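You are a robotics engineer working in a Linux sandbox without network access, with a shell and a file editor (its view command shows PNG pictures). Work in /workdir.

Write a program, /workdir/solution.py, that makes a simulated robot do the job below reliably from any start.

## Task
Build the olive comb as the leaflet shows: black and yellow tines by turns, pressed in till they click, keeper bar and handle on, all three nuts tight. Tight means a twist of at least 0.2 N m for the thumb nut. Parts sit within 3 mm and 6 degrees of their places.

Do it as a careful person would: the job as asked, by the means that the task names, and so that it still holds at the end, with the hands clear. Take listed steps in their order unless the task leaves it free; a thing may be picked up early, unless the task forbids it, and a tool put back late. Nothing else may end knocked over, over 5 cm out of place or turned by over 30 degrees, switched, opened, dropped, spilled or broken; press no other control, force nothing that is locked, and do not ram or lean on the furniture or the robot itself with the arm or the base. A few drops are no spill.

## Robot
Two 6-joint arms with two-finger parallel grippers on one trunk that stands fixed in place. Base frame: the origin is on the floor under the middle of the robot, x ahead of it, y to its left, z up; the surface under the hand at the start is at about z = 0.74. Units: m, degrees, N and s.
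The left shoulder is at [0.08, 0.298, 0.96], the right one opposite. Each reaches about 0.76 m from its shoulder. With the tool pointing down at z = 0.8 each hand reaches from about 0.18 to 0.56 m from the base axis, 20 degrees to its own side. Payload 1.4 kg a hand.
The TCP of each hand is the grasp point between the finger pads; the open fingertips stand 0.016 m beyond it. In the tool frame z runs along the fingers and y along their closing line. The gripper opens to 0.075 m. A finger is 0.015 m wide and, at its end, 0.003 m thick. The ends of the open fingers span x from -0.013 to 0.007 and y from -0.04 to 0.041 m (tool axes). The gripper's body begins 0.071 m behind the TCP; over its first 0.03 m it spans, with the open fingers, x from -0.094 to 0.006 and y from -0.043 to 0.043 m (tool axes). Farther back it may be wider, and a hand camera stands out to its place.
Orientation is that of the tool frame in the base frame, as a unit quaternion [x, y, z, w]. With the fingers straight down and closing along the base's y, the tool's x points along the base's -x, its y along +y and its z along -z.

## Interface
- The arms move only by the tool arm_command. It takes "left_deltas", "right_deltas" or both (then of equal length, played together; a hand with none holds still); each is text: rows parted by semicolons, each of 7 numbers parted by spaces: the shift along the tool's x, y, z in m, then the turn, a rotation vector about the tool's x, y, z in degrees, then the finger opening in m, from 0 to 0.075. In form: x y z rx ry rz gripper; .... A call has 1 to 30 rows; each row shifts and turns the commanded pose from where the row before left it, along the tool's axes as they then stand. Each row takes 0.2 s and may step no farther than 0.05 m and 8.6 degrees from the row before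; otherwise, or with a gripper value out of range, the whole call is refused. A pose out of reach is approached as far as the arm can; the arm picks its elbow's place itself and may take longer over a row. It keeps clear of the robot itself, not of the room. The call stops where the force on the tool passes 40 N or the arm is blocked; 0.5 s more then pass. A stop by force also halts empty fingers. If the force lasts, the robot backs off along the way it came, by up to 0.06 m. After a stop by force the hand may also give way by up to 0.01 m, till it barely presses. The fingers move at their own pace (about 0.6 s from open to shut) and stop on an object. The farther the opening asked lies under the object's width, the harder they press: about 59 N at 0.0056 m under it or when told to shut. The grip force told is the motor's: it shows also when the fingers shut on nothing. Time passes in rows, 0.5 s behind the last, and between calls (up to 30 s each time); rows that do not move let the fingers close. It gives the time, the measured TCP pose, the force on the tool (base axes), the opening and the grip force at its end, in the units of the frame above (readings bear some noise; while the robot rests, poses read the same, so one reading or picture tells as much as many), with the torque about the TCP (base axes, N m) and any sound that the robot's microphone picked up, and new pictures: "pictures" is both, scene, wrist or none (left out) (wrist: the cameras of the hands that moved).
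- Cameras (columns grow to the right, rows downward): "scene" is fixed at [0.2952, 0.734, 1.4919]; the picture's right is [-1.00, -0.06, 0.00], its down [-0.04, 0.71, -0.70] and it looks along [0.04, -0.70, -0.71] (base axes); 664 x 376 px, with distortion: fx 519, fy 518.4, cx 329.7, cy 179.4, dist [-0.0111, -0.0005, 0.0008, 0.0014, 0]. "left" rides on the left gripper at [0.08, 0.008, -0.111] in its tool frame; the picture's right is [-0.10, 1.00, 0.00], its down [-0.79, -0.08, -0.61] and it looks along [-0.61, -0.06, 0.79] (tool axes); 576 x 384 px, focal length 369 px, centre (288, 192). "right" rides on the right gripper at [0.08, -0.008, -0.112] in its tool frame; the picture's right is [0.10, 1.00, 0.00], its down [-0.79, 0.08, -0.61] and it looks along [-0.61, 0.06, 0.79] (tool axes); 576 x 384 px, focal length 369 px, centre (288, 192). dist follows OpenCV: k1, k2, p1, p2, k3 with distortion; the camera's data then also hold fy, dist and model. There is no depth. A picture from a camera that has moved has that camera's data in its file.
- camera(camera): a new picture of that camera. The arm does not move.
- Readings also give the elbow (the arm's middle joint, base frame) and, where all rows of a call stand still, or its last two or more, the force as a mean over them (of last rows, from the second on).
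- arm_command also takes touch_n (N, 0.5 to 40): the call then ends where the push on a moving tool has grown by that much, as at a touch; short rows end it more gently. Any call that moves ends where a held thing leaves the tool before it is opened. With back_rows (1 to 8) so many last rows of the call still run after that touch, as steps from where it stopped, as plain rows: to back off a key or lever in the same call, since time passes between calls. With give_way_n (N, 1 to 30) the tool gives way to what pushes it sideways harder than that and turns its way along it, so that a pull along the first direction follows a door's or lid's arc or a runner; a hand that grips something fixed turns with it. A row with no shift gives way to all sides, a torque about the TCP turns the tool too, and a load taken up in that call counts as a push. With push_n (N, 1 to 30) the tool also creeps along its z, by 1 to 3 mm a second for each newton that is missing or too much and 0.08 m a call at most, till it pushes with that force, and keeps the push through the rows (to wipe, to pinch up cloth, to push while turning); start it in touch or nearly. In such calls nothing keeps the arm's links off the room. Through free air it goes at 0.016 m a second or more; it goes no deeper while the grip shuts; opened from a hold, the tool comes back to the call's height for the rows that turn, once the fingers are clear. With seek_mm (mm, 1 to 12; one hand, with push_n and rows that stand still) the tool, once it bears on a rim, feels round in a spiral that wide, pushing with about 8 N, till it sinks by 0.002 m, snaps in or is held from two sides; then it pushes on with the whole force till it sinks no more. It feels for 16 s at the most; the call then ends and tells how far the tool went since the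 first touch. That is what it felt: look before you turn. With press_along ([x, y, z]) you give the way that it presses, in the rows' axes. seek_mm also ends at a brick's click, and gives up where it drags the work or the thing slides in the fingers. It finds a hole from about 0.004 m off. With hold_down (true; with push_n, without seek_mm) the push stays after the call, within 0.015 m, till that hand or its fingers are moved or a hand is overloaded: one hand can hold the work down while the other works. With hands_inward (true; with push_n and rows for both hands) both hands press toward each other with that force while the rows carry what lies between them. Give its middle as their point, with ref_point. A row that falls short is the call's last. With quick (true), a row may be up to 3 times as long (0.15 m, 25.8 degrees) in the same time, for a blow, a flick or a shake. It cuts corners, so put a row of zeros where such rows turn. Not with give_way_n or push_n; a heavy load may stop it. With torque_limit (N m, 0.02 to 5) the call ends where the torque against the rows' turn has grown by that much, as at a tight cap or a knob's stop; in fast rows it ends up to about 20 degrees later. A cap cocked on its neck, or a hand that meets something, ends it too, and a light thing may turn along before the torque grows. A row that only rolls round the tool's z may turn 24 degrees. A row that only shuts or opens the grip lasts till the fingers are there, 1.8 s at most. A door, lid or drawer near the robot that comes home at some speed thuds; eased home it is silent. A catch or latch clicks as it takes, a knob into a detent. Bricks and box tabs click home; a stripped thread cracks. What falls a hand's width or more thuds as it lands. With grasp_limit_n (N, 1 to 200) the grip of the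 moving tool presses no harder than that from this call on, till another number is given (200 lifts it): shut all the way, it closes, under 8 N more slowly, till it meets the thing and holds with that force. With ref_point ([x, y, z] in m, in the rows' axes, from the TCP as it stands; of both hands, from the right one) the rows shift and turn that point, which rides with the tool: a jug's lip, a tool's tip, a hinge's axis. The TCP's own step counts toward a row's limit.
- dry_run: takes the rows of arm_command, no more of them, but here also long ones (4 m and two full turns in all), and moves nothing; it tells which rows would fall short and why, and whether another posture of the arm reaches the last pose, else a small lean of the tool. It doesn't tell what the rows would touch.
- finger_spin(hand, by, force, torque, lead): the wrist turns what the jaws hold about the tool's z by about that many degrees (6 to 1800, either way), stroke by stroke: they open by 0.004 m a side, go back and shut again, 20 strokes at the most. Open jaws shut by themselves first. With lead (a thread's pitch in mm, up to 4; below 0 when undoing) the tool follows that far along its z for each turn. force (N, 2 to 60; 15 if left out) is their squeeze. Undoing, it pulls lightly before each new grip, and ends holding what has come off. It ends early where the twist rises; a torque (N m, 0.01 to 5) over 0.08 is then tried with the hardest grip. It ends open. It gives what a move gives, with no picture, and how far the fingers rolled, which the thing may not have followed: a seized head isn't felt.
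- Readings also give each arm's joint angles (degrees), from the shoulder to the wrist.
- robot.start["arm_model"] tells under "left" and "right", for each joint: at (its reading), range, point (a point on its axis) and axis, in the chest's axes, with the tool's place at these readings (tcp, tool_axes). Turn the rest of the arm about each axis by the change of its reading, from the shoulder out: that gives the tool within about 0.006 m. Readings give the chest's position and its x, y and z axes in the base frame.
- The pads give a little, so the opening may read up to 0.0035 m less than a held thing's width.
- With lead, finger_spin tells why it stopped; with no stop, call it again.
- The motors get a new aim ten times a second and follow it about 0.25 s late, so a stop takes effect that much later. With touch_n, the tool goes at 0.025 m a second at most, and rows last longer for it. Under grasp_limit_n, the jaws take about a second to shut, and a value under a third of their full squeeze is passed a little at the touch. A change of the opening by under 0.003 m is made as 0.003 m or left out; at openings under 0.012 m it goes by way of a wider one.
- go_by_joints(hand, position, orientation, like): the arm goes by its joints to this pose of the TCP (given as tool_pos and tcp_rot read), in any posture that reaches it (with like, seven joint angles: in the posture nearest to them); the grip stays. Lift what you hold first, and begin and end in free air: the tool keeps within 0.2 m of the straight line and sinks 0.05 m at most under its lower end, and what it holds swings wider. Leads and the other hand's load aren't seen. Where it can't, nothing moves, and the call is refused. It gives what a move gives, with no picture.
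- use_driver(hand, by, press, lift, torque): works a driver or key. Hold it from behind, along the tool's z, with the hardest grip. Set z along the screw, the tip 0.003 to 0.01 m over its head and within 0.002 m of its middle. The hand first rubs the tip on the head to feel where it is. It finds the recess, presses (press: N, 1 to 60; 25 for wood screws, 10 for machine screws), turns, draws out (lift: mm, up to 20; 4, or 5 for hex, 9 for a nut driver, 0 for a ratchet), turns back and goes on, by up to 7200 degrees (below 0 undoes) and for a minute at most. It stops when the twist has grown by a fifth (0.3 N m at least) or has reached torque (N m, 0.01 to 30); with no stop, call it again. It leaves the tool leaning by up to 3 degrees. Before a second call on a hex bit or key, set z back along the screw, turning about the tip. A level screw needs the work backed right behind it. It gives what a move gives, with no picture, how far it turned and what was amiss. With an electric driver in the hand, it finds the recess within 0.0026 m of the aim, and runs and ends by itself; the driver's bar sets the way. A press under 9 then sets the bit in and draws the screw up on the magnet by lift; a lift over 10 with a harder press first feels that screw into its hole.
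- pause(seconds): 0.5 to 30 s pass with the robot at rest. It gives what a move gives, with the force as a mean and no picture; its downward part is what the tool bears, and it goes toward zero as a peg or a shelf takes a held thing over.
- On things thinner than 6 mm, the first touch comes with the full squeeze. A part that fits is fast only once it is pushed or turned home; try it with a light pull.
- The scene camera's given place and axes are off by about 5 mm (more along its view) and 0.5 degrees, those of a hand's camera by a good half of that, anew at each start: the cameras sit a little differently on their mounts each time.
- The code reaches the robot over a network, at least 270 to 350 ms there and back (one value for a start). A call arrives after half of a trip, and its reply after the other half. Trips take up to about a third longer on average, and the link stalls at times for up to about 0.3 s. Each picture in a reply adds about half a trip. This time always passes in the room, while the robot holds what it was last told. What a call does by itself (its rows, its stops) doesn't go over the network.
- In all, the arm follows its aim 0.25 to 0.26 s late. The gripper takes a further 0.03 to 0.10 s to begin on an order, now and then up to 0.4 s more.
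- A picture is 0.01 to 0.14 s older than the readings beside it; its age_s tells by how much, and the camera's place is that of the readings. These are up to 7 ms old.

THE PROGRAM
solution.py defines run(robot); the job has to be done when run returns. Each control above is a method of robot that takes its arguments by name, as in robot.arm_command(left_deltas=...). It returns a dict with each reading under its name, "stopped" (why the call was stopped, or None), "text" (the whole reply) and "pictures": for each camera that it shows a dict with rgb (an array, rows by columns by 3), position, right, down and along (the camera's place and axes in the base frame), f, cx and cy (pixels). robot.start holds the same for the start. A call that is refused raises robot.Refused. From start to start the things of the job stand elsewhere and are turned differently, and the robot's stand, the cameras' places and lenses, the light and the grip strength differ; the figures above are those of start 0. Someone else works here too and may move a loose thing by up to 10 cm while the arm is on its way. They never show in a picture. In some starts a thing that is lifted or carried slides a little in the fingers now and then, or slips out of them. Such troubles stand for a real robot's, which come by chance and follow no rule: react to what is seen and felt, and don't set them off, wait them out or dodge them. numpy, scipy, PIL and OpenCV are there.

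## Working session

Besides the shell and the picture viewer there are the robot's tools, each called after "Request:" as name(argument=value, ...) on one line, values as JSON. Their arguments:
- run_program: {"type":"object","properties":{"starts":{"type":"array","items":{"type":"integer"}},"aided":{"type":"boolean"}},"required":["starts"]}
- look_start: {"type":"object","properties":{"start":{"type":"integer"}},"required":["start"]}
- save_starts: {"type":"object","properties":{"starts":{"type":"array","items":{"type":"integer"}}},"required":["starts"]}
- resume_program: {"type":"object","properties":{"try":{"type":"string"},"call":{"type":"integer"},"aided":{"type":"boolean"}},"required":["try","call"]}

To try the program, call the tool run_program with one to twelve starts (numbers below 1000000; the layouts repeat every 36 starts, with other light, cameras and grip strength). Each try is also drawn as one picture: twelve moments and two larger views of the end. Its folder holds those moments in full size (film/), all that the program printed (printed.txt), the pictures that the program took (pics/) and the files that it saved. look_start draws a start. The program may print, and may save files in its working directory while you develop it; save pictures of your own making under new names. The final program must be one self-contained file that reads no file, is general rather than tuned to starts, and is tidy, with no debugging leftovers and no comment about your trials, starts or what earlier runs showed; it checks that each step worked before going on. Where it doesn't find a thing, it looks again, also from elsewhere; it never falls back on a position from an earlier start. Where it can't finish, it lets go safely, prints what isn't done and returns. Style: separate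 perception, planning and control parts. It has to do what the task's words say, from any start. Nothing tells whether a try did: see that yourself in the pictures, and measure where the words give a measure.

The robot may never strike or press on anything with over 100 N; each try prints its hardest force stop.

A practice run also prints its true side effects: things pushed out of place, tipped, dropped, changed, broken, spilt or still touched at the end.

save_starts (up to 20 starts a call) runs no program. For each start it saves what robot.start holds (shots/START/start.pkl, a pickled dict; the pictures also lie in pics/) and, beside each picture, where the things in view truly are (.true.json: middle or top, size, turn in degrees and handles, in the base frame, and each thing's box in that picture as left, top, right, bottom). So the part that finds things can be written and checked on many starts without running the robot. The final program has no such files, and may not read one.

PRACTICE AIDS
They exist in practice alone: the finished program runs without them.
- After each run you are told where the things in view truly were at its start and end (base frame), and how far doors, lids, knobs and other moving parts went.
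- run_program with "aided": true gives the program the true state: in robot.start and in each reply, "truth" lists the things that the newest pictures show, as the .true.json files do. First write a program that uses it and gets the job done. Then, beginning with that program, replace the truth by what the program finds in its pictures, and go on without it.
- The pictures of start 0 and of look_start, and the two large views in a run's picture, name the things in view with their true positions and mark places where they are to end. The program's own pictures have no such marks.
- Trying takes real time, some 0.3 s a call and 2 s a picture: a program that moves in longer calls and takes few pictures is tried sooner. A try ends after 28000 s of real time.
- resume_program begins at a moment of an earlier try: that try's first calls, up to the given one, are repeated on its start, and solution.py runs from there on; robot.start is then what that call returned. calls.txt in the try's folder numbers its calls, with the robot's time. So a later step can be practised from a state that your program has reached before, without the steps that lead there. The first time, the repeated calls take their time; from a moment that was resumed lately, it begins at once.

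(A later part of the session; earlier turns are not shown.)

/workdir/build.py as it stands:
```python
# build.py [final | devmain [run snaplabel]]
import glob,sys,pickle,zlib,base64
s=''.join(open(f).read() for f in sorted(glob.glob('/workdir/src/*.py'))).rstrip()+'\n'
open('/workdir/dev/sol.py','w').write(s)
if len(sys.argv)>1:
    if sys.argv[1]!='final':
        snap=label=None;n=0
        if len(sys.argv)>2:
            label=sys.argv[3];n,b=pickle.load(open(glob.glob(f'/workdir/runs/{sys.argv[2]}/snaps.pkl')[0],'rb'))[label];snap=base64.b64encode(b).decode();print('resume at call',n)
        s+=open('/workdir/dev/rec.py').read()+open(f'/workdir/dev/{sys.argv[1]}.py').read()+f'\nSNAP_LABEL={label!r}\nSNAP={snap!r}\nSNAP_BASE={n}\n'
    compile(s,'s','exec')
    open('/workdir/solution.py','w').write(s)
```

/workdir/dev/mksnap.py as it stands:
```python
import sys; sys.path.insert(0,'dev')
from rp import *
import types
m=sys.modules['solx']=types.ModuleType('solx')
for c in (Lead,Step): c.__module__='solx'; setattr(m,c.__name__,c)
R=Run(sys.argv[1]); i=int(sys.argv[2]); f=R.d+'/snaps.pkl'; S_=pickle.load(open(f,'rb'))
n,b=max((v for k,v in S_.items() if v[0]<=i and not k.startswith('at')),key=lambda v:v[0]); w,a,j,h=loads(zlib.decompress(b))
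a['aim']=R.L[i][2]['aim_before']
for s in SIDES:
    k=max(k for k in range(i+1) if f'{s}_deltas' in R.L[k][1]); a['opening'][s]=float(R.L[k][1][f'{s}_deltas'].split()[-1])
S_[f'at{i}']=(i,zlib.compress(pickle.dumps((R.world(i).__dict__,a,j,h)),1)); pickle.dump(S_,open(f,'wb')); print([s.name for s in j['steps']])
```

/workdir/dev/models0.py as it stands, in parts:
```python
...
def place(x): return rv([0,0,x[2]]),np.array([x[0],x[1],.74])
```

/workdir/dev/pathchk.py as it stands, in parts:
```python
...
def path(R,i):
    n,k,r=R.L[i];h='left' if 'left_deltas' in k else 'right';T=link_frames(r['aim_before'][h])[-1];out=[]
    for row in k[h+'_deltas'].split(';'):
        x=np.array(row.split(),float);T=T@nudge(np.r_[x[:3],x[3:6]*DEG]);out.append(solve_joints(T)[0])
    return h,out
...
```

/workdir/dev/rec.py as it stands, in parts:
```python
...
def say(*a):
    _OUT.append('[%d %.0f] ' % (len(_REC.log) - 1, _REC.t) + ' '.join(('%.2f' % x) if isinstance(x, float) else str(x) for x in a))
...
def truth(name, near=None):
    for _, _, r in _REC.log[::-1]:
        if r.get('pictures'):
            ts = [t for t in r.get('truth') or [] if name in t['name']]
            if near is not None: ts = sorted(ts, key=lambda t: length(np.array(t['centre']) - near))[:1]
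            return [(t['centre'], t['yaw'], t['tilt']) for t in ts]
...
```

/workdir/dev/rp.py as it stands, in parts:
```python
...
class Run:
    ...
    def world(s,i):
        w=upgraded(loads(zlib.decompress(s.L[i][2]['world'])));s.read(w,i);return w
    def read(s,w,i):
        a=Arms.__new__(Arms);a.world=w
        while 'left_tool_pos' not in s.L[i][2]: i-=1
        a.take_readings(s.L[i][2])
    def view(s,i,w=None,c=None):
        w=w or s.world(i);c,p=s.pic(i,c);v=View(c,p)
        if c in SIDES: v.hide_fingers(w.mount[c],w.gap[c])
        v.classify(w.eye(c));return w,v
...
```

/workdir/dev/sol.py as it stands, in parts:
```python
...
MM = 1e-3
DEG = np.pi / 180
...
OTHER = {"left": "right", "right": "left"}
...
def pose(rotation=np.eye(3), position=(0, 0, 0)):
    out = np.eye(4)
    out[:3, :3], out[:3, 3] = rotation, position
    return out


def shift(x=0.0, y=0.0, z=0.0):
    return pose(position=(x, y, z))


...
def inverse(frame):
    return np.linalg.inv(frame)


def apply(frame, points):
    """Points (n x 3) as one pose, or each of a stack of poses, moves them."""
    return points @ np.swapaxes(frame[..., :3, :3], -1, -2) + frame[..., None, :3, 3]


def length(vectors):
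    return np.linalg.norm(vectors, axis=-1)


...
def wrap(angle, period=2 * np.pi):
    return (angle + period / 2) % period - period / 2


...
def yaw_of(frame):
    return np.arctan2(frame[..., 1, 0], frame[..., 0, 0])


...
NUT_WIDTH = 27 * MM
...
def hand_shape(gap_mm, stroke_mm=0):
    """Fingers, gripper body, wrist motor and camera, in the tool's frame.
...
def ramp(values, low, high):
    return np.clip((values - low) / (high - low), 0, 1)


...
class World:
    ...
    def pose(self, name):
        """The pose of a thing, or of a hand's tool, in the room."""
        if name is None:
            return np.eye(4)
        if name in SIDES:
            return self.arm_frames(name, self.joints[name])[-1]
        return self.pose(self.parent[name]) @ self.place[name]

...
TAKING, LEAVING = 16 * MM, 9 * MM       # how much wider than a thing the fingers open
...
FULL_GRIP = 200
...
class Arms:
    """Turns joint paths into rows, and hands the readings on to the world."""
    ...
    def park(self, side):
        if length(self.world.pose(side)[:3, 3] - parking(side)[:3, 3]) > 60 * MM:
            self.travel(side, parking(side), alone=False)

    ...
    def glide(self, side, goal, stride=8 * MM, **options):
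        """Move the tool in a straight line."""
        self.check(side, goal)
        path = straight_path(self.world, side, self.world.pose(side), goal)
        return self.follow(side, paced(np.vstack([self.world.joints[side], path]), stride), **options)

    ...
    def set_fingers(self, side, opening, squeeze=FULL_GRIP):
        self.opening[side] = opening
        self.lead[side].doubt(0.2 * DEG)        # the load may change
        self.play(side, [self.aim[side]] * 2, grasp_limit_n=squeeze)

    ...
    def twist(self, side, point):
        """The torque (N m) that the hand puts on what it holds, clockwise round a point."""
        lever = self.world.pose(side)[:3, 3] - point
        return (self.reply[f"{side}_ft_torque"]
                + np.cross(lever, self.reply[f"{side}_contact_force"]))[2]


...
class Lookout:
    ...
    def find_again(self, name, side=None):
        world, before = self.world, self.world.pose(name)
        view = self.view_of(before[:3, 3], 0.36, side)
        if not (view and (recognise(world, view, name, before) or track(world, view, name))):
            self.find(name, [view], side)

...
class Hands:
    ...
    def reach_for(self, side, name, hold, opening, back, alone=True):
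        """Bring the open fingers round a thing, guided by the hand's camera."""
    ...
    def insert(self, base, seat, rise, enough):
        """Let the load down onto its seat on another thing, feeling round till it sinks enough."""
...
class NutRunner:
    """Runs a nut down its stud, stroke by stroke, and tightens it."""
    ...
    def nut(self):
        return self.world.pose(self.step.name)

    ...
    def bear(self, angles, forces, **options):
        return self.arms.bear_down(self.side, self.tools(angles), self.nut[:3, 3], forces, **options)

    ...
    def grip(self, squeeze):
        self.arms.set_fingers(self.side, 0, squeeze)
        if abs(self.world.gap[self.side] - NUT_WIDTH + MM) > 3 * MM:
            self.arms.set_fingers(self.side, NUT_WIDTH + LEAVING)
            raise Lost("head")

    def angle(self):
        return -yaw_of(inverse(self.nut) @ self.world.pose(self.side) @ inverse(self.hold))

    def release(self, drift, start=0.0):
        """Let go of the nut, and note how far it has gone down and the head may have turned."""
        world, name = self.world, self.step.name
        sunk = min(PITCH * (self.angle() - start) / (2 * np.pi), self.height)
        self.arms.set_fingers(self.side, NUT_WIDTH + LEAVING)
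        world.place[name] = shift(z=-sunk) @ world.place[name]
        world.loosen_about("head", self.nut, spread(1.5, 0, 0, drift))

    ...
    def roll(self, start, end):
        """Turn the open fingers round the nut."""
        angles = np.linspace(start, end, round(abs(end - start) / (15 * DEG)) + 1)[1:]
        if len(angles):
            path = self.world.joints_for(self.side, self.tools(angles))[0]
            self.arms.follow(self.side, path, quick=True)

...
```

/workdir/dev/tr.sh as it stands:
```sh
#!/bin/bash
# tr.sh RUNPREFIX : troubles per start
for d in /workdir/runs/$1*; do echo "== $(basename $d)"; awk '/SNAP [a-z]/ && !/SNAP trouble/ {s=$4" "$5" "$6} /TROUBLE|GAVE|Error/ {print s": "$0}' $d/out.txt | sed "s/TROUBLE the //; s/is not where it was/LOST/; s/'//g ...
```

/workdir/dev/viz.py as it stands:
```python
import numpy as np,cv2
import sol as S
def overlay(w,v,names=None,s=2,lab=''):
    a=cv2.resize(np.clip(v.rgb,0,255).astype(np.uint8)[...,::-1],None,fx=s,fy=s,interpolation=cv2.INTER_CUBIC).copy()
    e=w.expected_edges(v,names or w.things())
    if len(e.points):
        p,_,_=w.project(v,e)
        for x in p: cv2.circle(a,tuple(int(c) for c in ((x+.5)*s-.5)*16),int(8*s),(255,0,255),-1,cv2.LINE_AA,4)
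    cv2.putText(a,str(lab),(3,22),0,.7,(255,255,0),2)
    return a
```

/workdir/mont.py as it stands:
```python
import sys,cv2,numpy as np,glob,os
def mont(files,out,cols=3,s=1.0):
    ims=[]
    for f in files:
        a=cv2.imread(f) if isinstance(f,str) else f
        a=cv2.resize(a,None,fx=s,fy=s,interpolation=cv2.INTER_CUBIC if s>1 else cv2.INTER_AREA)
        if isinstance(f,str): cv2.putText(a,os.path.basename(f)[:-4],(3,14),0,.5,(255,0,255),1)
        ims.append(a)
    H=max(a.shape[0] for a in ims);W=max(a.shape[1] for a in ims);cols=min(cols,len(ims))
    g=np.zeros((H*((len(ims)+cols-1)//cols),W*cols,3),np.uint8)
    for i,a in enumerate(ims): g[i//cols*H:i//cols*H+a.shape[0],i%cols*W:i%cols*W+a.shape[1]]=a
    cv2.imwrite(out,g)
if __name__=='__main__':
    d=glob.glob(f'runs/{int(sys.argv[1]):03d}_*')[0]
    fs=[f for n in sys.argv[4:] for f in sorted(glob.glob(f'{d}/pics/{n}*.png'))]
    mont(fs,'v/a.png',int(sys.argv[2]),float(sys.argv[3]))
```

Request:
run_program(starts=[106,44,90,54,60,67], aided=true)

```text
start 106: the program ran to its end; ended at 1728 s after 678 calls; force stops 0; side effects: none; picture: runs/034_start106/film.png
truly, at the start (base frame, m): comb head middle [0.592, 0.082, 0.767], turned 92.0 degrees; keeper bar middle [0.345, -0.212, 0.746], turned 102.0 degrees; comb handle middle [0.461, -0.092, 0.753], turned -12.0 degrees; long tine middle [0.474, 0.373, 0.794], turned -89.0 degrees; long tine middle [0.475, 0.337, 0.794], turned -89.0 degrees; long tine middle [0.476, 0.301, 0.794], turned -89.0 degrees; long tine middle [0.477, 0.265, 0.794], turned -89.0 degrees; long tine middle [0.478, 0.229, 0.794], turned -89.0 degrees; long tine middle [0.478, 0.193, 0.794], turned -89.0 degrees; short tine middle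 [0.427, 0.354, 0.783], turned -89.0 degrees; short tine middle [0.428, 0.318, 0.783], turned -89.0 degrees; short tine middle [0.428, 0.282, 0.783], turned -89.0 degrees; short tine middle [0.429, 0.246, 0.783], turned -89.0 degrees; short tine middle [0.43, 0.21, 0.783], turned -89.0 degrees; thumb nut middle [0.613, -0.125, 0.748], turned 58.0 degrees; thumb nut middle [0.77, -0.214, 0.748], turned 87.0 degrees
truly, at the end (base frame, m): comb head middle [0.402, 0.098, 0.767], turned 88.0 degrees; keeper bar middle [0.369, 0.099, 0.774], turned 88.0 degrees; comb handle middle [0.497, 0.095, 0.753], turned 88.0 degrees; long tine middle [0.475, 0.373, 0.794], turned -89.0 degrees; long tine middle [0.475, 0.337, 0.794], turned -89.0 degrees; long tine middle [0.476, 0.301, 0.794], turned -89.0 degrees; long tine middle [0.477, 0.265, 0.794], turned -89.0 degrees; long tine middle [0.478, 0.229, 0.794], turned -89.0 degrees; long tine middle [0.479, 0.193, 0.794], turned -89.0 degrees; short tine middle [0.427, 0.354, 0.783], turned -89.0 degrees; short tine middle [0.428, 0.318, 0.783], turned -89.0 degrees; short tine middle [0.429, 0.282, 0.783], turned -89.0 degrees; short tine middle [0.429, 0.246, 0.783], turned -89.0 degrees; short tine middle [0.43, 0.21, 0.783], turned -89.0 degrees; thumb nut middle [0.373, 0.242, 0.789], turned 8.0 degrees; thumb nut middle [0.362, -0.044, 0.789], turned 18.0 degrees
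done

start 44: the program ran to its end; ended at 1655 s after 654 calls; force stops 0; side effects: none; picture: runs/034_start44/film.png
truly, at the start (base frame, m): comb head middle [0.625, 0.048, 0.767], turned -89.0 degrees; keeper bar middle [0.425, -0.12, 0.746], turned -86.0 degrees; comb handle middle [0.499, -0.199, 0.753], turned 10.0 degrees; long tine middle [0.457, 0.351, 0.794], turned -79.0 degrees; long tine middle [0.464, 0.315, 0.794], turned -79.0 degrees; long tine middle [0.47, 0.28, 0.794], turned -79.0 degrees; long tine middle [0.477, 0.244, 0.794], turned -79.0 degrees; long tine middle [0.483, 0.209, 0.794], turned -79.0 degrees; long tine middle [0.49, 0.174, 0.794], turned -79.0 degrees; short tine middle [0.413, 0.324, 0.783], turned -79.0 degrees; short tine middle [0.42, 0.289, 0.783], turned -79.0 degrees; short tine middle [0.426, 0.253, 0.783], turned -79.0 degrees; short tine middle [0.433, 0.218, 0.783], turned -79.0 degrees; short tine middle [0.439, 0.183, 0.783], turned -79.0 degrees; thumb nut middle [0.702, -0.263, 0.748], turned 51.0 degrees; thumb nut middle [0.593, -0.358, 0.748], turned -52.0 degrees
truly, at the end (base frame, m): comb head middle [0.449, -0.098, 0.767], turned -68.0 degrees; keeper bar middle [0.481, -0.085, 0.774], turned 112.0 degrees; comb handle middle [0.362, -0.136, 0.753], turned -67.0 degrees; long tine middle [0.457, 0.351, 0.794], turned -79.0 degrees; long tine middle [0.464, 0.315, 0.794], turned -79.0 degrees; long tine middle [0.47, 0.28, 0.794], turned -79.0 degrees; long tine middle [0.477, 0.244, 0.794], turned -79.0 degrees; long tine middle [0.483, 0.209, 0.794], turned -79.0 degrees; long tine middle [0.49, 0.174, 0.794], turned -79.0 degrees; short tine middle [0.413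, 0.324, 0.783], turned -79.0 degrees; short tine middle [0.42, 0.289, 0.783], turned -79.0 degrees; short tine middle [0.426, 0.253, 0.783], turned -79.0 degrees; short tine middle [0.433, 0.218, 0.783], turned -79.0 degrees; short tine middle [0.439, 0.183, 0.783], turned -79.0 degrees; thumb nut middle [0.535, -0.218, 0.789], turned 12.0 degrees; thumb nut middle [0.427, 0.047, 0.789], turned -119.0 degrees
done

start 90: the program ran to its end; ended at 1960 s after 771 calls; force stops 0; side effects: none; picture: runs/034_start90/film.png
truly, at the start (base frame, m): comb head middle [0.68, 0.13, 0.767], turned 95.0 degrees; keeper bar middle [0.423, -0.311, 0.746], turned 92.0 degrees; comb handle middle [0.605, -0.188, 0.753], turned 3.0 degrees; long tine middle [0.567, 0.23, 0.794], turned -124.0 degrees; long tine middle [0.547, 0.2, 0.794], turned -124.0 degrees; long tine middle [0.528, 0.17, 0.794], turned -124.0 degrees; long tine middle [0.508, 0.14, 0.794], turned -124.0 degrees; long tine middle [0.488, 0.11, 0.794], turned -124.0 degrees; long tine middle [0.468, 0.08, 0.794], turned -124.0 degrees; short tine middle [0.517, 0.241, 0.783], turned -124.0 degrees; short tine middle [0.498, 0.211, 0.783], turned -124.0 degrees; short tine middle [0.478, 0.181, 0.783], turned -124.0 degrees; short tine middle [0.458, 0.151, 0.783], turned -124.0 degrees; short tine middle [0.438, 0.121, 0.783], turned -124.0 degrees; thumb nut middle [0.532, -0.193, 0.748], turned -74.0 degrees; thumb nut middle [0.714, -0.31, 0.748], turned -15.0 degrees
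truly, at the end (base frame, m): comb head middle [0.464, -0.27, 0.767], turned 95.0 degrees; keeper bar middle [0.431, -0.272, 0.774], turned 94.0 degrees; comb handle middle [0.559, -0.261, 0.753], turned 95.0 degrees; long tine middle [0.567, 0.23, 0.794], turned -124.0 degrees; long tine middle [0.547, 0.2, 0.794], turned -124.0 degrees; long tine middle [0.528, 0.17, 0.794], turned -124.0 degrees; long tine middle [0.508, 0.14, 0.794], turned -124.0 degrees; long tine middle [0.488, 0.11, 0.794], turned -124.0 degrees; long tine middle [0.468, 0.08, 0.794], turned -124.0 degrees; short tine middle [0.517, 0.241, 0.783], turned -124.0 degrees; short tine middle [0.498, 0.211, 0.783], turned -124.0 degrees; short tine middle [0.478, 0.181, 0.783], turned -124.0 degrees; short tine middle [0.458, 0.151, 0.783], turned -124.0 degrees; short tine middle [0.438, 0.121, 0.783], turned -124.0 degrees; thumb nut middle [0.419, -0.13, 0.789], turned -130.0 degrees; thumb nut middle [0.442, -0.415, 0.789], turned -105.0 degrees
done

start 54: the program ran to its end; ended at 1833 s after 701 calls; force stops 0; side effects: none; picture: runs/034_start54/film.png
truly, at the start (base frame, m): comb head middle [0.68, 0.13, 0.767], turned 95.0 degrees; keeper bar middle [0.423, -0.311, 0.746], turned 92.0 degrees; comb handle middle [0.605, -0.188, 0.753], turned 3.0 degrees; long tine middle [0.567, 0.23, 0.794], turned -124.0 degrees; long tine middle [0.547, 0.2, 0.794], turned -124.0 degrees; long tine middle [0.528, 0.17, 0.794], turned -124.0 degrees; long tine middle [0.508, 0.14, 0.794], turned -124.0 degrees; long tine middle [0.488, 0.11, 0.794], turned -124.0 degrees; long tine middle [0.468, 0.08, 0.794], turned -124.0 degrees; short tine middle [0.517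, 0.241, 0.783], turned -124.0 degrees; short tine middle [0.498, 0.211, 0.783], turned -124.0 degrees; short tine middle [0.478, 0.181, 0.783], turned -124.0 degrees; short tine middle [0.458, 0.151, 0.783], turned -124.0 degrees; short tine middle [0.438, 0.121, 0.783], turned -124.0 degrees; thumb nut middle [0.532, -0.193, 0.748], turned -74.0 degrees; thumb nut middle [0.714, -0.31, 0.748], turned -15.0 degrees
truly, at the end (base frame, m): comb head middle [0.444, -0.173, 0.767], turned 92.0 degrees; keeper bar middle [0.41, -0.174, 0.774], turned -87.0 degrees; comb handle middle [0.539, -0.171, 0.753], turned 91.0 degrees; long tine middle [0.567, 0.23, 0.794], turned -124.0 degrees; long tine middle [0.547, 0.2, 0.794], turned -124.0 degrees; long tine middle [0.528, 0.17, 0.794], turned -124.0 degrees; long tine middle [0.508, 0.14, 0.794], turned -124.0 degrees; long tine middle [0.488, 0.11, 0.794], turned -124.0 degrees; long tine middle [0.468, 0.08, 0.794], turned -124.0 degrees; short tine middle [0.517, 0.241, 0.783], turned -124.0 degrees; short tine middle [0.498, 0.211, 0.783], turned -124.0 degrees; short tine middle [0.478, 0.181, 0.783], turned -124.0 degrees; short tine middle [0.458, 0.151, 0.783], turned -124.0 degrees; short tine middle [0.438, 0.121, 0.783], turned -124.0 degrees; thumb nut middle [0.405, -0.032, 0.789], turned -121.0 degrees; thumb nut middle [0.416, -0.318, 0.789], turned -94.0 degrees
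done

start 60: the program ran to its end; ended at 1801 s after 676 calls; force stops 0; side effects: none; picture: runs/034_start60/film.png
truly, at the start (base frame, m): comb head middle [0.595, -0.034, 0.767], turned 161.0 degrees; keeper bar middle [0.446, -0.312, 0.746], turned -68.0 degrees; comb handle middle [0.613, -0.247, 0.753], turned 169.0 degrees; long tine middle [0.465, 0.303, 0.794], turned -72.0 degrees; long tine middle [0.476, 0.269, 0.794], turned -72.0 degrees; long tine middle [0.487, 0.235, 0.794], turned -72.0 degrees; long tine middle [0.498, 0.2, 0.794], turned -72.0 degrees; long tine middle [0.508, 0.166, 0.794], turned -72.0 degrees; long tine middle [0.519, 0.132, 0.794], turned -72.0 degrees; short tine middle [0.425, 0.272, 0.783], turned -72.0 degrees; short tine middle [0.435, 0.237, 0.783], turned -72.0 degrees; short tine middle [0.446, 0.203, 0.783], turned -72.0 degrees; short tine middle [0.457, 0.169, 0.783], turned -72.0 degrees; short tine middle [0.468, 0.134, 0.783], turned -72.0 degrees; thumb nut middle [0.734, -0.355, 0.748], turned 102.0 degrees; thumb nut middle [0.616, -0.381, 0.748], turned -143.0 degrees
truly, at the end (base frame, m): comb head middle [0.452, -0.086, 0.767], turned 103.0 degrees; keeper bar middle [0.419, -0.093, 0.774], turned 103.0 degrees; comb handle middle [0.545, -0.066, 0.753], turned 102.0 degrees; long tine middle [0.465, 0.303, 0.794], turned -72.0 degrees; long tine middle [0.476, 0.269, 0.794], turned -72.0 degrees; long tine middle [0.487, 0.235, 0.794], turned -72.0 degrees; long tine middle [0.498, 0.2, 0.794], turned -72.0 degrees; long tine middle [0.508, 0.166, 0.794], turned -72.0 degrees; long tine middle [0.519, 0.132, 0.794], turned -72.0 degrees; short tine middle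 [0.425, 0.272, 0.783], turned -72.0 degrees; short tine middle [0.435, 0.237, 0.783], turned -72.0 degrees; short tine middle [0.446, 0.203, 0.783], turned -72.0 degrees; short tine middle [0.457, 0.169, 0.783], turned -72.0 degrees; short tine middle [0.468, 0.134, 0.783], turned -72.0 degrees; thumb nut middle [0.449, -0.233, 0.789], turned -40.0 degrees; thumb nut middle [0.387, 0.046, 0.789], turned -176.0 degrees
done

start 67: the program ran to its end; ended at 1883 s after 770 calls; force stops 0; side effects: none; picture: runs/034_start67/film.png
truly, at the start (base frame, m): comb head middle [0.552, 0.109, 0.767], turned 97.0 degrees; keeper bar middle [0.378, -0.181, 0.746], turned 85.0 degrees; comb handle middle [0.562, -0.172, 0.753], turned 6.0 degrees; long tine middle [0.423, 0.275, 0.794], turned -86.0 degrees; long tine middle [0.425, 0.239, 0.794], turned -86.0 degrees; long tine middle [0.428, 0.203, 0.794], turned -86.0 degrees; long tine middle [0.431, 0.167, 0.794], turned -86.0 degrees; long tine middle [0.433, 0.131, 0.794], turned -86.0 degrees; long tine middle [0.436, 0.095, 0.794], turned -86.0 degrees; short tine middle [0.376, 0.253, 0.783], turned -86.0 degrees; short tine middle [0.379, 0.217, 0.783], turned -86.0 degrees; short tine middle [0.382, 0.181, 0.783], turned -86.0 degrees; short tine middle [0.384, 0.146, 0.783], turned -86.0 degrees; short tine middle [0.387, 0.11, 0.783], turned -86.0 degrees; thumb nut middle [0.675, -0.294, 0.748], turned 122.0 degrees; thumb nut middle [0.776, -0.364, 0.748], turned -165.0 degrees
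truly, at the end (base frame, m): comb head middle [0.443, -0.105, 0.767], turned 85.0 degrees; keeper bar middle [0.409, -0.102, 0.774], turned 84.0 degrees; comb handle middle [0.538, -0.114, 0.753], turned 84.0 degrees; long tine middle [0.423, 0.275, 0.794], turned -86.0 degrees; long tine middle [0.425, 0.239, 0.794], turned -86.0 degrees; long tine middle [0.428, 0.203, 0.794], turned -86.0 degrees; long tine middle [0.431, 0.167, 0.794], turned -86.0 degrees; long tine middle [0.433, 0.131, 0.794], turned -86.0 degrees; long tine middle [0.436, 0.095, 0.794], turned -86.0 degrees; short tine middle [0.376, 0.253, 0.783], turned -86.0 degrees; short tine middle [0.379, 0.217, 0.783], turned -86.0 degrees; short tine middle [0.382, 0.181, 0.783], turned -86.0 degrees; short tine middle [0.384, 0.146, 0.783], turned -86.0 degrees; short tine middle [0.387, 0.11, 0.783], turned -86.0 degrees; thumb nut middle [0.396, -0.244, 0.789], turned 101.0 degrees; thumb nut middle [0.423, 0.04, 0.789], turned -97.0 degrees
done
```

```bash
cd /workdir && export OMP_NUM_THREADS=1 && sh dev/tr.sh 034 && python dev/wr2.py 034 | sed 's/\[.*SNUG/SNUG/; s/\/89//g'
```

```text
== 034_start106
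nut 2 : [603 1538] head LOST [tighten, wring, aim, reach_for, make_sure, glance]
== 034_start44
== 034_start54
bar  : [143 382] bar LOST [fit, take, reach_for, glance]
nut 2 : [458 1206] head LOST [tighten, wring, aim, reach_for, make_sure, glance]
== 034_start60
nut 1 : [430 1146] head LOST [tighten, wring, aim, reach_for, make_sure, glance]
== 034_start67
nut 3 : [539 1346] head LOST [tighten, run_down, aim, reach_for]
== 034_start90
bar  : [91 234] bar LOST [arrange, move, take, reach_for, glance]
bar  : [168 448] bar LOST [fit, take, reach_for, glance]
bar  : [174 477] bar LOST [arrange, move, take, reach_for, make_sure, glance]
nut 1 : [693 1772] nut 1 cannot be turned where it is [tighten, wring, aim]
106 nut 3 SNUG 17 W0.22 350 W0.26 324 W0.41 302 W0.44 279
106 nut 1 SNUG 23 W0.31 0 W0.38 334 W0.39 311 W0.49 290
106 nut 2 SNUG W0.34 W0.25 W0.33 W0.29 W0.60
44 nut 3 SNUG 153 W0.53 128 W0.51 117 W0.36 94 W0.38 79
44 nut 2 SNUG 36 W0.30 9 W0.39 347 W0.43 325 W0.46 308
44 nut 1 SNUG W0.46 W0.31 W0.40 W0.46
54 nut 3 SNUG 235 W0.46 216 W0.28 189 W0.41 168 W0.43 147
54 nut 2 SNUG 269 W0.29 241 241 241 241 241 W0.34 217 W0.44 194 W0.54 173
54 nut 1 SNUG W0.42 W0.40 W0.51 W0.53
60 nut 3 SNUG 165 W0.39 144 W0.24 120 W0.36 97 W0.36 80
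60 nut 1 SNUG 337 W0.31 310 311 311 311 311 W0.35 285 W0.43 264 W0.30 243 W0.32 231 W0.39 217
60 nut 2 SNUG W0.33 W0.48 W0.39 W0.41
67 nut 1 SNUG 218 W0.44 193 W0.48 181 W0.40 180 W0.53 178
67 nut 2 SNUG 107 W0.24 80 W0.30 57 W0.40 37 W0.54 17
67 nut 3 SNUG W0.32 W0.27 W0.32 W0.33
90 nut 3 SNUG 229 W0.26 204 W0.27 178 W0.38 156 W0.57 133
90 nut 2 SNUG 253 W0.26 226 W0.34 201 W0.45 180 W0.48 159
90 nut 1 SNUG 124/67 W0.45 106/67 W0.34 82/67 W0.45 62/67 W0.44 46/67
```

```bash
cd /workdir && export OMP_NUM_THREADS=1 && grep -h "real time" runs/034*/out.txt | cut -d' ' -f3- ; cat > dev/wr3.py <<'EOF'
import sys; sys.path.insert(0,'dev')
from rp import *
for d in sorted(glob.glob(f'/workdir/runs/{sys.argv[1]}*')):
    R=Run(os.path.basename(d))
    for l in open(d+'/out.txt'):
        if 'SNAP nut' in l: nut=l.strip()[-5:]; print('\n'+d.split('start')[1],nut,end=': ')
        if '> twist' in l:
            i=int(l[1:].split()[0]); s=l.split()[4]; w=R.world(max(k for k in R.P if k<i)); out=[]
            for k in (i-3,i-2,i-1,i):
                R.read(w,k); T=w.pose(s); z=apply(T,hand_shape(27).corners)[:,2].min()-w.pose(nut)[2,3]
                out.append('%.1f'%(z/MM))
            r1=R.L[i][2]; tw=(r1[s+'_ft_torque']+np.cross(T[:3,3]-w.pose(nut)[:3,3],r1[s+'_contact_force']))[2]
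            print('[%s%.0f %s F%.0f,%.0f %.2f]'%(s[0],np.arccos(-T[2,2])/DEG,' '.join(out[1:]),R.L[i-2][2][s+'_contact_force'][2],r1[s+'_contact_force'][2],tw),end=' ')
EOF
python dev/wr3.py 034_start[46]
```

```text
real time 2353.09 cpu 173.00 pictures 111
real time 2280.84 cpu 146.84 pictures 106
real time 2473.16 cpu 192.80 pictures 124
real time 2340.30 cpu 162.37 pictures 112
real time 2525.99 cpu 172.72 pictures 116
real time 2535.70 cpu 224.98 pictures 138

44 nut 3: [r9 -2.6 -2.4 -2.0 F7,6 0.52] [r9 -1.8 -1.7 -1.6 F6,6 0.51] [r9 -2.6 -2.7 -2.0 F7,6 0.36] [r9 -2.4 -2.0 -1.7 F8,6 0.38] 
44 nut 2: [l0 -2.2 -2.2 -2.1 F7,8 0.29] [l1 -2.1 -2.2 -1.9 F8,6 0.39] [l0 -2.4 -2.3 -2.2 F8,5 0.43] [l0 -2.3 -2.3 -2.1 F8,7 0.47] 
44 nut 1: [r1 -2.3 -2.0 -1.9 F8,8 0.46] [r1 -2.2 -2.2 -1.8 F7,6 0.31] [r1 -2.1 -2.1 -1.8 F8,7 0.40] [r1 -1.7 -1.4 -1.9 F6,7 0.46] 
60 nut 3: [l0 -1.4 -1.3 -1.1 F8,9 0.39] [l0 -1.3 -1.3 -0.9 F6,6 0.25] [l1 -1.5 -1.3 -1.1 F8,6 0.36] [l0 -1.5 -1.5 -1.2 F8,8 0.36] 
60 nut 1: [r0 -1.5 -1.4 -1.1 F8,6 0.30] [r0 -1.0 -0.8 -1.0 F6,6 0.35] [r1 -1.1 -1.2 -1.0 F7,4 0.43] [r1 -1.1 -0.8 -0.9 F7,5 0.30] [r1 -0.6 -0.6 -0.9 F6,3 0.32] [r1 -1.1 -1.0 -0.9 F8,5 0.39] 
60 nut 2: [r9 -2.0 -1.9 -1.0 F9,6 0.32] [r10 -1.6 -1.7 -1.3 F8,6 0.48] [r10 -1.6 -1.6 -1.0 F8,7 0.39] [r9 -1.3 -1.5 -0.6 F10,7 0.41] 
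67 nut 1: [l0 -2.2 -2.2 -1.8 F8,7 0.37] [l0 -2.2 -2.1 -1.8 F8,8 0.48] [l0 -2.1 -1.9 -1.7 F6,7 0.40] [l1 -1.9 -2.1 -1.9 F7,8 0.53] 
67 nut 2: [r1 -1.7 -1.5 -1.5 F6,6 0.23] [r1 -1.6 -1.5 -1.5 F6,5 0.30] [r2 -1.3 -1.1 -1.4 F6,4 0.40] [r2 -1.4 -1.3 -1.4 F7,6 0.54] 
67 nut 3: [l30 -2.2 -2.4 -2.7 F8,9 0.32] [l29 -2.9 -2.9 -3.1 F10,9 0.27] [l30 -2.7 -2.5 -2.9 F10,8 0.32] [l29 -2.3 -2.7 -2.7 F9,9 0.34] 
```

```bash
cd /workdir && export OMP_NUM_THREADS=1 && cat > dev/wr3.py <<'EOF'
import sys; sys.path.insert(0,'dev')
from rp import *
for d in sorted(glob.glob(f'/workdir/runs/{sys.argv[1]}*')):
    R=Run(os.path.basename(d))
    for l in open(d+'/out.txt'):
        if 'SNAP nut' in l: nut=l.strip()[-5:]; print('\n'+d.split('start')[1],nut,end=': ')
        if '> twist' in l:
            i=int(l[1:].split()[0]); s=l.split()[4]; o=OTHER[s]; w=R.world(max(k for k in R.P if k<i))
            R.read(w,i-2); line=wrap(yaw_of(inverse(w.pose(nut))@w.pose(s))+np.pi/2,np.pi)/DEG
            R.read(w,i); T=w.pose(s); r0,r1=R.L[i-1][2],R.L[i][2]; tw=(r1[s+'_ft_torque']+np.cross(T[:3,3]-w.pose(nut)[:3,3],r1[s+'_contact_force']))[2]
            print('[%.0f %.1f o%.0f %.2f]'%(line,r1[s+'_finger_gap']/MM,length(np.array(r1[o+'_tool_pos'])-r0[o+'_tool_pos'])/MM,tw),end=' ')
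EOF
python dev/wr3.py 034_start
```

```text
106 nut 3: [-1 26.2 o0 0.21] [1 26.2 o0 0.26] [1 26.2 o1 0.41] [0 26.2 o2 0.43] 
106 nut 1: [0 26.2 o2 0.30] [-1 26.5 o0 0.38] [1 26.2 o1 0.39] [-0 26.5 o2 0.49] 
106 nut 2: [0 26.2 o1 0.34] [-1 26.5 o1 0.25] [-0 26.2 o8 0.33] [-3 26.2 o5 0.29] [-1 26.2 o1 0.61] 
44 nut 3: [-0 26.1 o2 0.52] [0 26.1 o1 0.51] [0 26.1 o1 0.36] [-1 26.1 o1 0.38] 
44 nut 2: [-3 26.1 o3 0.29] [1 25.8 o1 0.39] [1 25.8 o1 0.43] [-0 25.8 o4 0.47] 
44 nut 1: [-31 26.1 o3 0.46] [-29 26.1 o1 0.31] [-31 26.1 o1 0.40] [-31 25.8 o2 0.46] 
54 nut 3: [-1 26.2 o5 0.47] [-1 26.2 o0 0.28] [2 26.2 o1 0.41] [-0 26.2 o3 0.43] 
54 nut 2: [-2 26.2 o0 0.29] [0 25.8 o1 0.34] [1 26.2 o1 0.44] [-1 26.2 o1 0.54] 
54 nut 1: [29 26.2 o1 0.42] [45 26.2 o3 0.41] [-18 26.2 o4 0.51] [-17 26.2 o3 0.53] 
60 nut 3: [-2 25.9 o3 0.39] [1 25.9 o0 0.25] [1 25.9 o0 0.36] [1 25.9 o1 0.36] 
60 nut 1: [-1 25.9 o0 0.30] [0 26.3 o1 0.35] [2 25.9 o2 0.43] [-1 26.3 o2 0.30] [-1 25.9 o1 0.32] [-0 25.9 o1 0.39] 
60 nut 2: [-17 25.9 o0 0.32] [-14 25.9 o2 0.48] [-15 25.9 o4 0.39] [-17 25.9 o1 0.41] 
67 nut 1: [-1 26.0 o4 0.37] [-0 26.0 o4 0.48] [-0 26.0 o3 0.40] [-0 26.0 o5 0.53] 
67 nut 2: [-2 26.0 o1 0.23] [2 26.0 o1 0.30] [-0 26.0 o2 0.40] [-1 26.0 o3 0.54] 
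67 nut 3: [28 26.0 o2 0.32] [31 26.2 o1 0.27] [28 26.0 o3 0.32] [27 26.0 o3 0.34] 
90 nut 3: [-1 26.2 o3 0.25] [0 26.2 o2 0.28] [2 26.6 o3 0.38] [-1 26.2 o5 0.57] 
90 nut 2: [-2 26.2 o1 0.25] [2 26.2 o0 0.34] [-1 26.2 o1 0.45] [-0 26.2 o2 0.48] 
90 nut 1: [-28 26.2 o6 0.46] [-34 26.2 o1 0.34] [-31 26.2 o6 0.45] [-33 25.9 o3 0.44] 
```

```bash
cd /workdir && export OMP_NUM_THREADS=1 && grep -n "torque grew\|SNAP nut\|> wring" runs/034_start67/out.txt | head -4 | cut -c1-60; cat > dev/x9.py <<'EOF'
def main(job, rec, label):
    w, a = job.world, job.arms
    step = job.steps[0]
    r = NutRunner(job.hands, step)
    def line(): return wrap(yaw_of(inverse(w.pose('head')) @ w.pose(r.side)) + np.pi / 2, np.pi) / DEG
    def note(lab):
        tw = Arms.twist.__closure__[0].cell_contents(a, r.side, r.nut[:3, 3]); F = a.reply[r.side + '_contact_force']; g = w.gap[r.side] / MM
        a.view(r.side); n = truth('nut', r.nut[:3, 3])[0]; h = truth('head')[0]; b = truth('bar')[0]
        say('AT', lab, 'line %.0f' % line(), 'n%d' % wrap(216 - n[1] + h[1], 360), 'H%d/%d' % h[1:], 'tw %.2f' % tw, 'bar', b[0][2], b[2], 'post %.1f' % (apply(w.pose(OTHER[r.side]), hand_shape(41).corners)[:, 2].min() / MM - 740))
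        return wrap(216 - n[1] + h[1], 360)
    def aim():
        for _ in range(4):
            try: return r.aim()
            except Lost as l: job.lookout.find_again(l.name)
    def wring(lab, force=8, span=30, at=0, squeeze=FULL_GRIP):
        w.place[step.name] = step.seat
        aim()
        start = 15 * round((line() - at) % 180 / 15); r.roll(0, start * DEG)
        a.set_fingers(r.side, 29 * MM); r.hold = shift(z=-4 * MM) @ r.hold
        r.bear([start * DEG] * 4, force * ramp(np.arange(4), -1, 2))
        r.grip(squeeze)
        angles = (start + np.sign(span) * np.arange(5, abs(span) + 16, 5).clip(0, abs(span))) * DEG
        r.bear(angles, force); n = note(lab)
        r.bear([r.angle() - 4 * DEG * np.sign(span)] * 3, np.linspace(force, 0, 3)); r.release(4)
        return n
    def trial(lab, **k):
        for _ in range(2): wring(lab, **k)
        for _ in range(3):
            if wring('  undo', span=-45, at=-15) < 12: break
    trial('plain'); trial('16N', force=16); trial('at-30', at=-30); trial('30N', squeeze=30)
    o = OTHER[r.side]; a.glide(o, shift(z=5 * MM) @ w.pose(o)); trial('post')
EOF
python - <<'EOF'
import sys; sys.path.insert(0,'dev')
from rp import *
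R=Run('034_start67'); i=[int(l[1:].split()[0]) for l in open(R.d+'/out.txt') if '> wring' in l][0]; print([k for k in R.P if i<k<i+4])
EOF
```

```text
208:[156 401] SNAP nut 1
249:[262 690]   TEXT stopped in row 3 (left hand): the torqu
250:[263 691] > wring
257:[273 709] > wring
[265]
```

```bash
cd /workdir && export OMP_NUM_THREADS=1 && python dev/mksnap.py 034_start67 265 && python build.py x9 034_start67 at265
```

```text
['nut 1', 'nut 2', 'handle', 'nut 3']
resume at call 265
```

Request:
resume_program(try="034_start67", call=265, aided=true)

```text
start 67: the program ran to its end; ended at 1056 s after 189 calls; force stops 0; side effects: comb tine10 is still touched; picture: runs/035_start67/film.png
truly, at the start (base frame, m): comb head middle [0.552, 0.109, 0.767], turned 97.0 degrees; keeper bar middle [0.378, -0.181, 0.746], turned 85.0 degrees; comb handle middle [0.562, -0.172, 0.753], turned 6.0 degrees; long tine middle [0.423, 0.275, 0.794], turned -86.0 degrees; long tine middle [0.425, 0.239, 0.794], turned -86.0 degrees; long tine middle [0.428, 0.203, 0.794], turned -86.0 degrees; long tine middle [0.431, 0.167, 0.794], turned -86.0 degrees; long tine middle [0.433, 0.131, 0.794], turned -86.0 degrees; long tine middle [0.436, 0.095, 0.794], turned -86.0 degrees; short tine middle [0.376, 0.253, 0.783], turned -86.0 degrees; short tine middle [0.379, 0.217, 0.783], turned -86.0 degrees; short tine middle [0.382, 0.181, 0.783], turned -86.0 degrees; short tine middle [0.384, 0.146, 0.783], turned -86.0 degrees; short tine middle [0.387, 0.11, 0.783], turned -86.0 degrees; thumb nut middle [0.675, -0.294, 0.748], turned 122.0 degrees; thumb nut middle [0.776, -0.364, 0.748], turned -165.0 degrees
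truly, at the end (base frame, m): comb head middle [0.442, -0.103, 0.767], turned 98.0 degrees; keeper bar middle [0.409, -0.107, 0.774], turned 98.0 degrees; comb handle middle [0.502, -0.339, 0.753], turned 80.0 degrees; long tine middle [0.423, 0.275, 0.794], turned -86.0 degrees; long tine middle [0.425, 0.239, 0.794], turned -86.0 degrees; long tine middle [0.428, 0.203, 0.794], turned -86.0 degrees; long tine middle [0.431, 0.167, 0.794], turned -86.0 degrees; long tine middle [0.434, 0.1, 0.795], turned -89.0 degrees; short tine middle [0.376, 0.253, 0.783], turned -86.0 degrees; short tine middle [0.379, 0.217, 0.783], turned -86.0 degrees; short tine middle [0.382, 0.181, 0.783], turned -86.0 degrees; short tine middle [0.384, 0.146, 0.783], turned -86.0 degrees; short tine middle [0.387, 0.11, 0.783], turned -86.0 degrees; thumb nut middle [0.527, -0.212, 0.748], turned 137.0 degrees; thumb nut middle [0.388, 0.034, 0.789], turned -3.0 degrees; thumb nut middle [0.375, -0.465, 0.748], turned -157.0 degrees
```

```bash
cd /workdir; grep -A8 "Trace" runs/035*/out.txt; grep "AT\|TEXT\|TROUBLE" runs/035*/out.txt | cut -d' ' -f3- | cut -c1-120
```

```text
AT plain line -26 n22 H91/0 tw 0.51 bar 0.77 0 post 27.6
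AT plain line -27 n32 H91/0 tw 0.42 bar 0.77 0 post 27.6
AT   undo line 28 n-4 H97/0 tw -0.14 bar 0.77 0 post 27.5
AT 16N line -26 n21 H93/0 tw 0.53 bar 0.77 0 post 27.8
AT 16N line -27 n35 H92/0 tw 0.48 bar 0.77 0 post 27.4
AT   undo line 27 n6 H100/0 tw -0.27 bar 0.77 0 post 27.9
AT at-30 line -56 n26 H94/0 tw 0.44 bar 0.77 0 post 28.3
AT at-30 line -56 n30 H94/0 tw 0.50 bar 0.77 0 post 28.4
AT   undo line 27 n2 H101/0 tw -0.23 bar 0.77 0 post 28.5
AT 30N line -28 n12 H96/0 tw 0.25 bar 0.77 0 post 28.3
AT 30N line -28 n13 H96/0 tw 0.24 bar 0.77 0 post 28.4
AT   undo line 29 n-25 H100/0 tw -0.01 bar 0.77 0 post 28.4
  TEXT  left hand out of reach, approached as far as the arm can: row 12 (row 12: joint 6 at its end (1 is at the should
  TEXT  left hand out of reach, approached as far as the arm can: row 1 (row 1: joint 6 at its end (1 is at the shoulder
  TEXT  left hand out of reach, approached as far as the arm can: row 1 (row 1: joint 6 at its end (1 is at the shoulder
AT post line 8 n-23 H100/0 tw -0.02 bar 0.77 0 post 31.8
AT post line -28 n-1 H97/0 tw 0.24 bar 0.77 0 post 31.8
AT   undo line 29 n-47 H98/0 tw -0.05 bar 0.77 0 post 31.8
```

```bash
cd /workdir && export OMP_NUM_THREADS=1 && python - <<'EOF'
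s=open('dev/x9.py').read()
s=s[:s.index("    trial('plain')")]
s=s.replace("(line() - at) % 180 / 15)","((line() - at + 20) % 180 - 20) / 15)").replace("squeeze=FULL_GRIP):","squeeze=FULL_GRIP, tips=True):").replace("""        a.set_fingers(r.side, 29 * MM); r.hold = shift(z=-4 * MM) @ r.hold
        r.bear([start * DEG] * 4, force * ramp(np.arange(4), -1, 2))
""","""        if tips:
            a.set_fingers(r.side, 29 * MM); r.hold = shift(z=-4 * MM) @ r.hold
            r.bear([start * DEG] * 4, force * ramp(np.arange(4), -1, 2))
""")
s+='''    aim(); o = OTHER[r.side]; a.glide(o, shift(z=5 * MM) @ w.pose(o)); trial('high tips'); trial('high', tips=False)
    a.glide(o, shift(z=-10 * MM) @ w.pose(o)); trial('low tips')
    a.park(o)
    r.aim = lambda hold=r.hold: (setattr(r, 'hold', shift(z=4 * MM) @ hold), job.hands.reach_for(r.side, step.name, r.hold, NUT_WIDTH + LEAVING, 55 * MM, alone=False))
    for _ in range(2): wring('alone tips', force=26)
'''
open('dev/x9.py','w').write(s)
EOF
python build.py x9 034_start67 at265
```

```text
resume at call 265
```

Request:
resume_program(try="034_start67", call=265, aided=true)

```text
start 67: the program ran to its end; ended at 979 s after 149 calls; force stops 0; side effects: none; picture: runs/036_start67/film.png
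truly, at the start (base frame, m): comb head middle [0.552, 0.109, 0.767], turned 97.0 degrees; keeper bar middle [0.378, -0.181, 0.746], turned 85.0 degrees; comb handle middle [0.562, -0.172, 0.753], turned 6.0 degrees; long tine middle [0.423, 0.275, 0.794], turned -86.0 degrees; long tine middle [0.425, 0.239, 0.794], turned -86.0 degrees; long tine middle [0.428, 0.203, 0.794], turned -86.0 degrees; long tine middle [0.431, 0.167, 0.794], turned -86.0 degrees; long tine middle [0.433, 0.131, 0.794], turned -86.0 degrees; long tine middle [0.436, 0.095, 0.794], turned -86.0 degrees; short tine middle [0.376, 0.253, 0.783], turned -86.0 degrees; short tine middle [0.379, 0.217, 0.783], turned -86.0 degrees; short tine middle [0.382, 0.181, 0.783], turned -86.0 degrees; short tine middle [0.384, 0.146, 0.783], turned -86.0 degrees; short tine middle [0.387, 0.11, 0.783], turned -86.0 degrees; thumb nut middle [0.675, -0.294, 0.748], turned 122.0 degrees; thumb nut middle [0.776, -0.364, 0.748], turned -165.0 degrees
truly, at the end (base frame, m): comb head middle [0.381, -0.111, 0.767], turned 73.0 degrees; keeper bar middle [0.349, -0.1, 0.774], turned 73.0 degrees; comb handle middle [0.502, -0.339, 0.753], turned 80.0 degrees; long tine middle [0.423, 0.275, 0.794], turned -86.0 degrees; long tine middle [0.425, 0.239, 0.794], turned -86.0 degrees; long tine middle [0.428, 0.203, 0.794], turned -86.0 degrees; long tine middle [0.431, 0.167, 0.794], turned -86.0 degrees; long tine middle [0.433, 0.131, 0.794], turned -86.0 degrees; long tine middle [0.436, 0.095, 0.794], turned -86.0 degrees; short tine middle [0.376, 0.253, 0.783], turned -86.0 degrees; short tine middle [0.379, 0.217, 0.783], turned -86.0 degrees; short tine middle [0.382, 0.181, 0.783], turned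 -86.0 degrees; short tine middle [0.384, 0.146, 0.783], turned -86.0 degrees; short tine middle [0.387, 0.11, 0.783], turned -86.0 degrees; thumb nut middle [0.527, -0.212, 0.748], turned 137.0 degrees; thumb nut middle [0.391, 0.036, 0.789], turned -88.0 degrees
```

```bash
cd /workdir; grep -A8 "Trace" runs/036*/out.txt; grep "AT\|TEXT\|TROUBLE" runs/036*/out.txt | cut -d' ' -f3- | cut -c1-120
```

```text
AT high tips line -26 n22 H91/0 tw 0.48 bar 0.77 0 post 32.2
AT high tips line -27 n34 H90/0 tw 0.44 bar 0.77 0 post 32.0
AT   undo line 28 n-4 H95/0 tw -0.17 bar 0.77 0 post 32.3
AT high line -27 n22 H92/0 tw 0.47 bar 0.77 0 post 32.2
AT high line -27 n35 H92/0 tw 0.42 bar 0.77 0 post 32.0
AT   undo line 28 n-5 H96/0 tw -0.17 bar 0.77 0 post 32.3
AT low tips line -27 n20 H92/0 tw 0.46 bar 0.77 0 post 20.0
AT low tips line -26 n27 H90/0 tw 0.51 bar 0.77 0 post 28.2
AT   undo line 28 n1 H97/0 tw -0.21 bar 0.77 0 post 29.3
AT alone tips line -27 n15 H83/0 tw 0.32 bar 0.77 0 post 243.4
AT alone tips line -27 n17 H71/0 tw 0.39 bar 0.77 0 post 208.1
```

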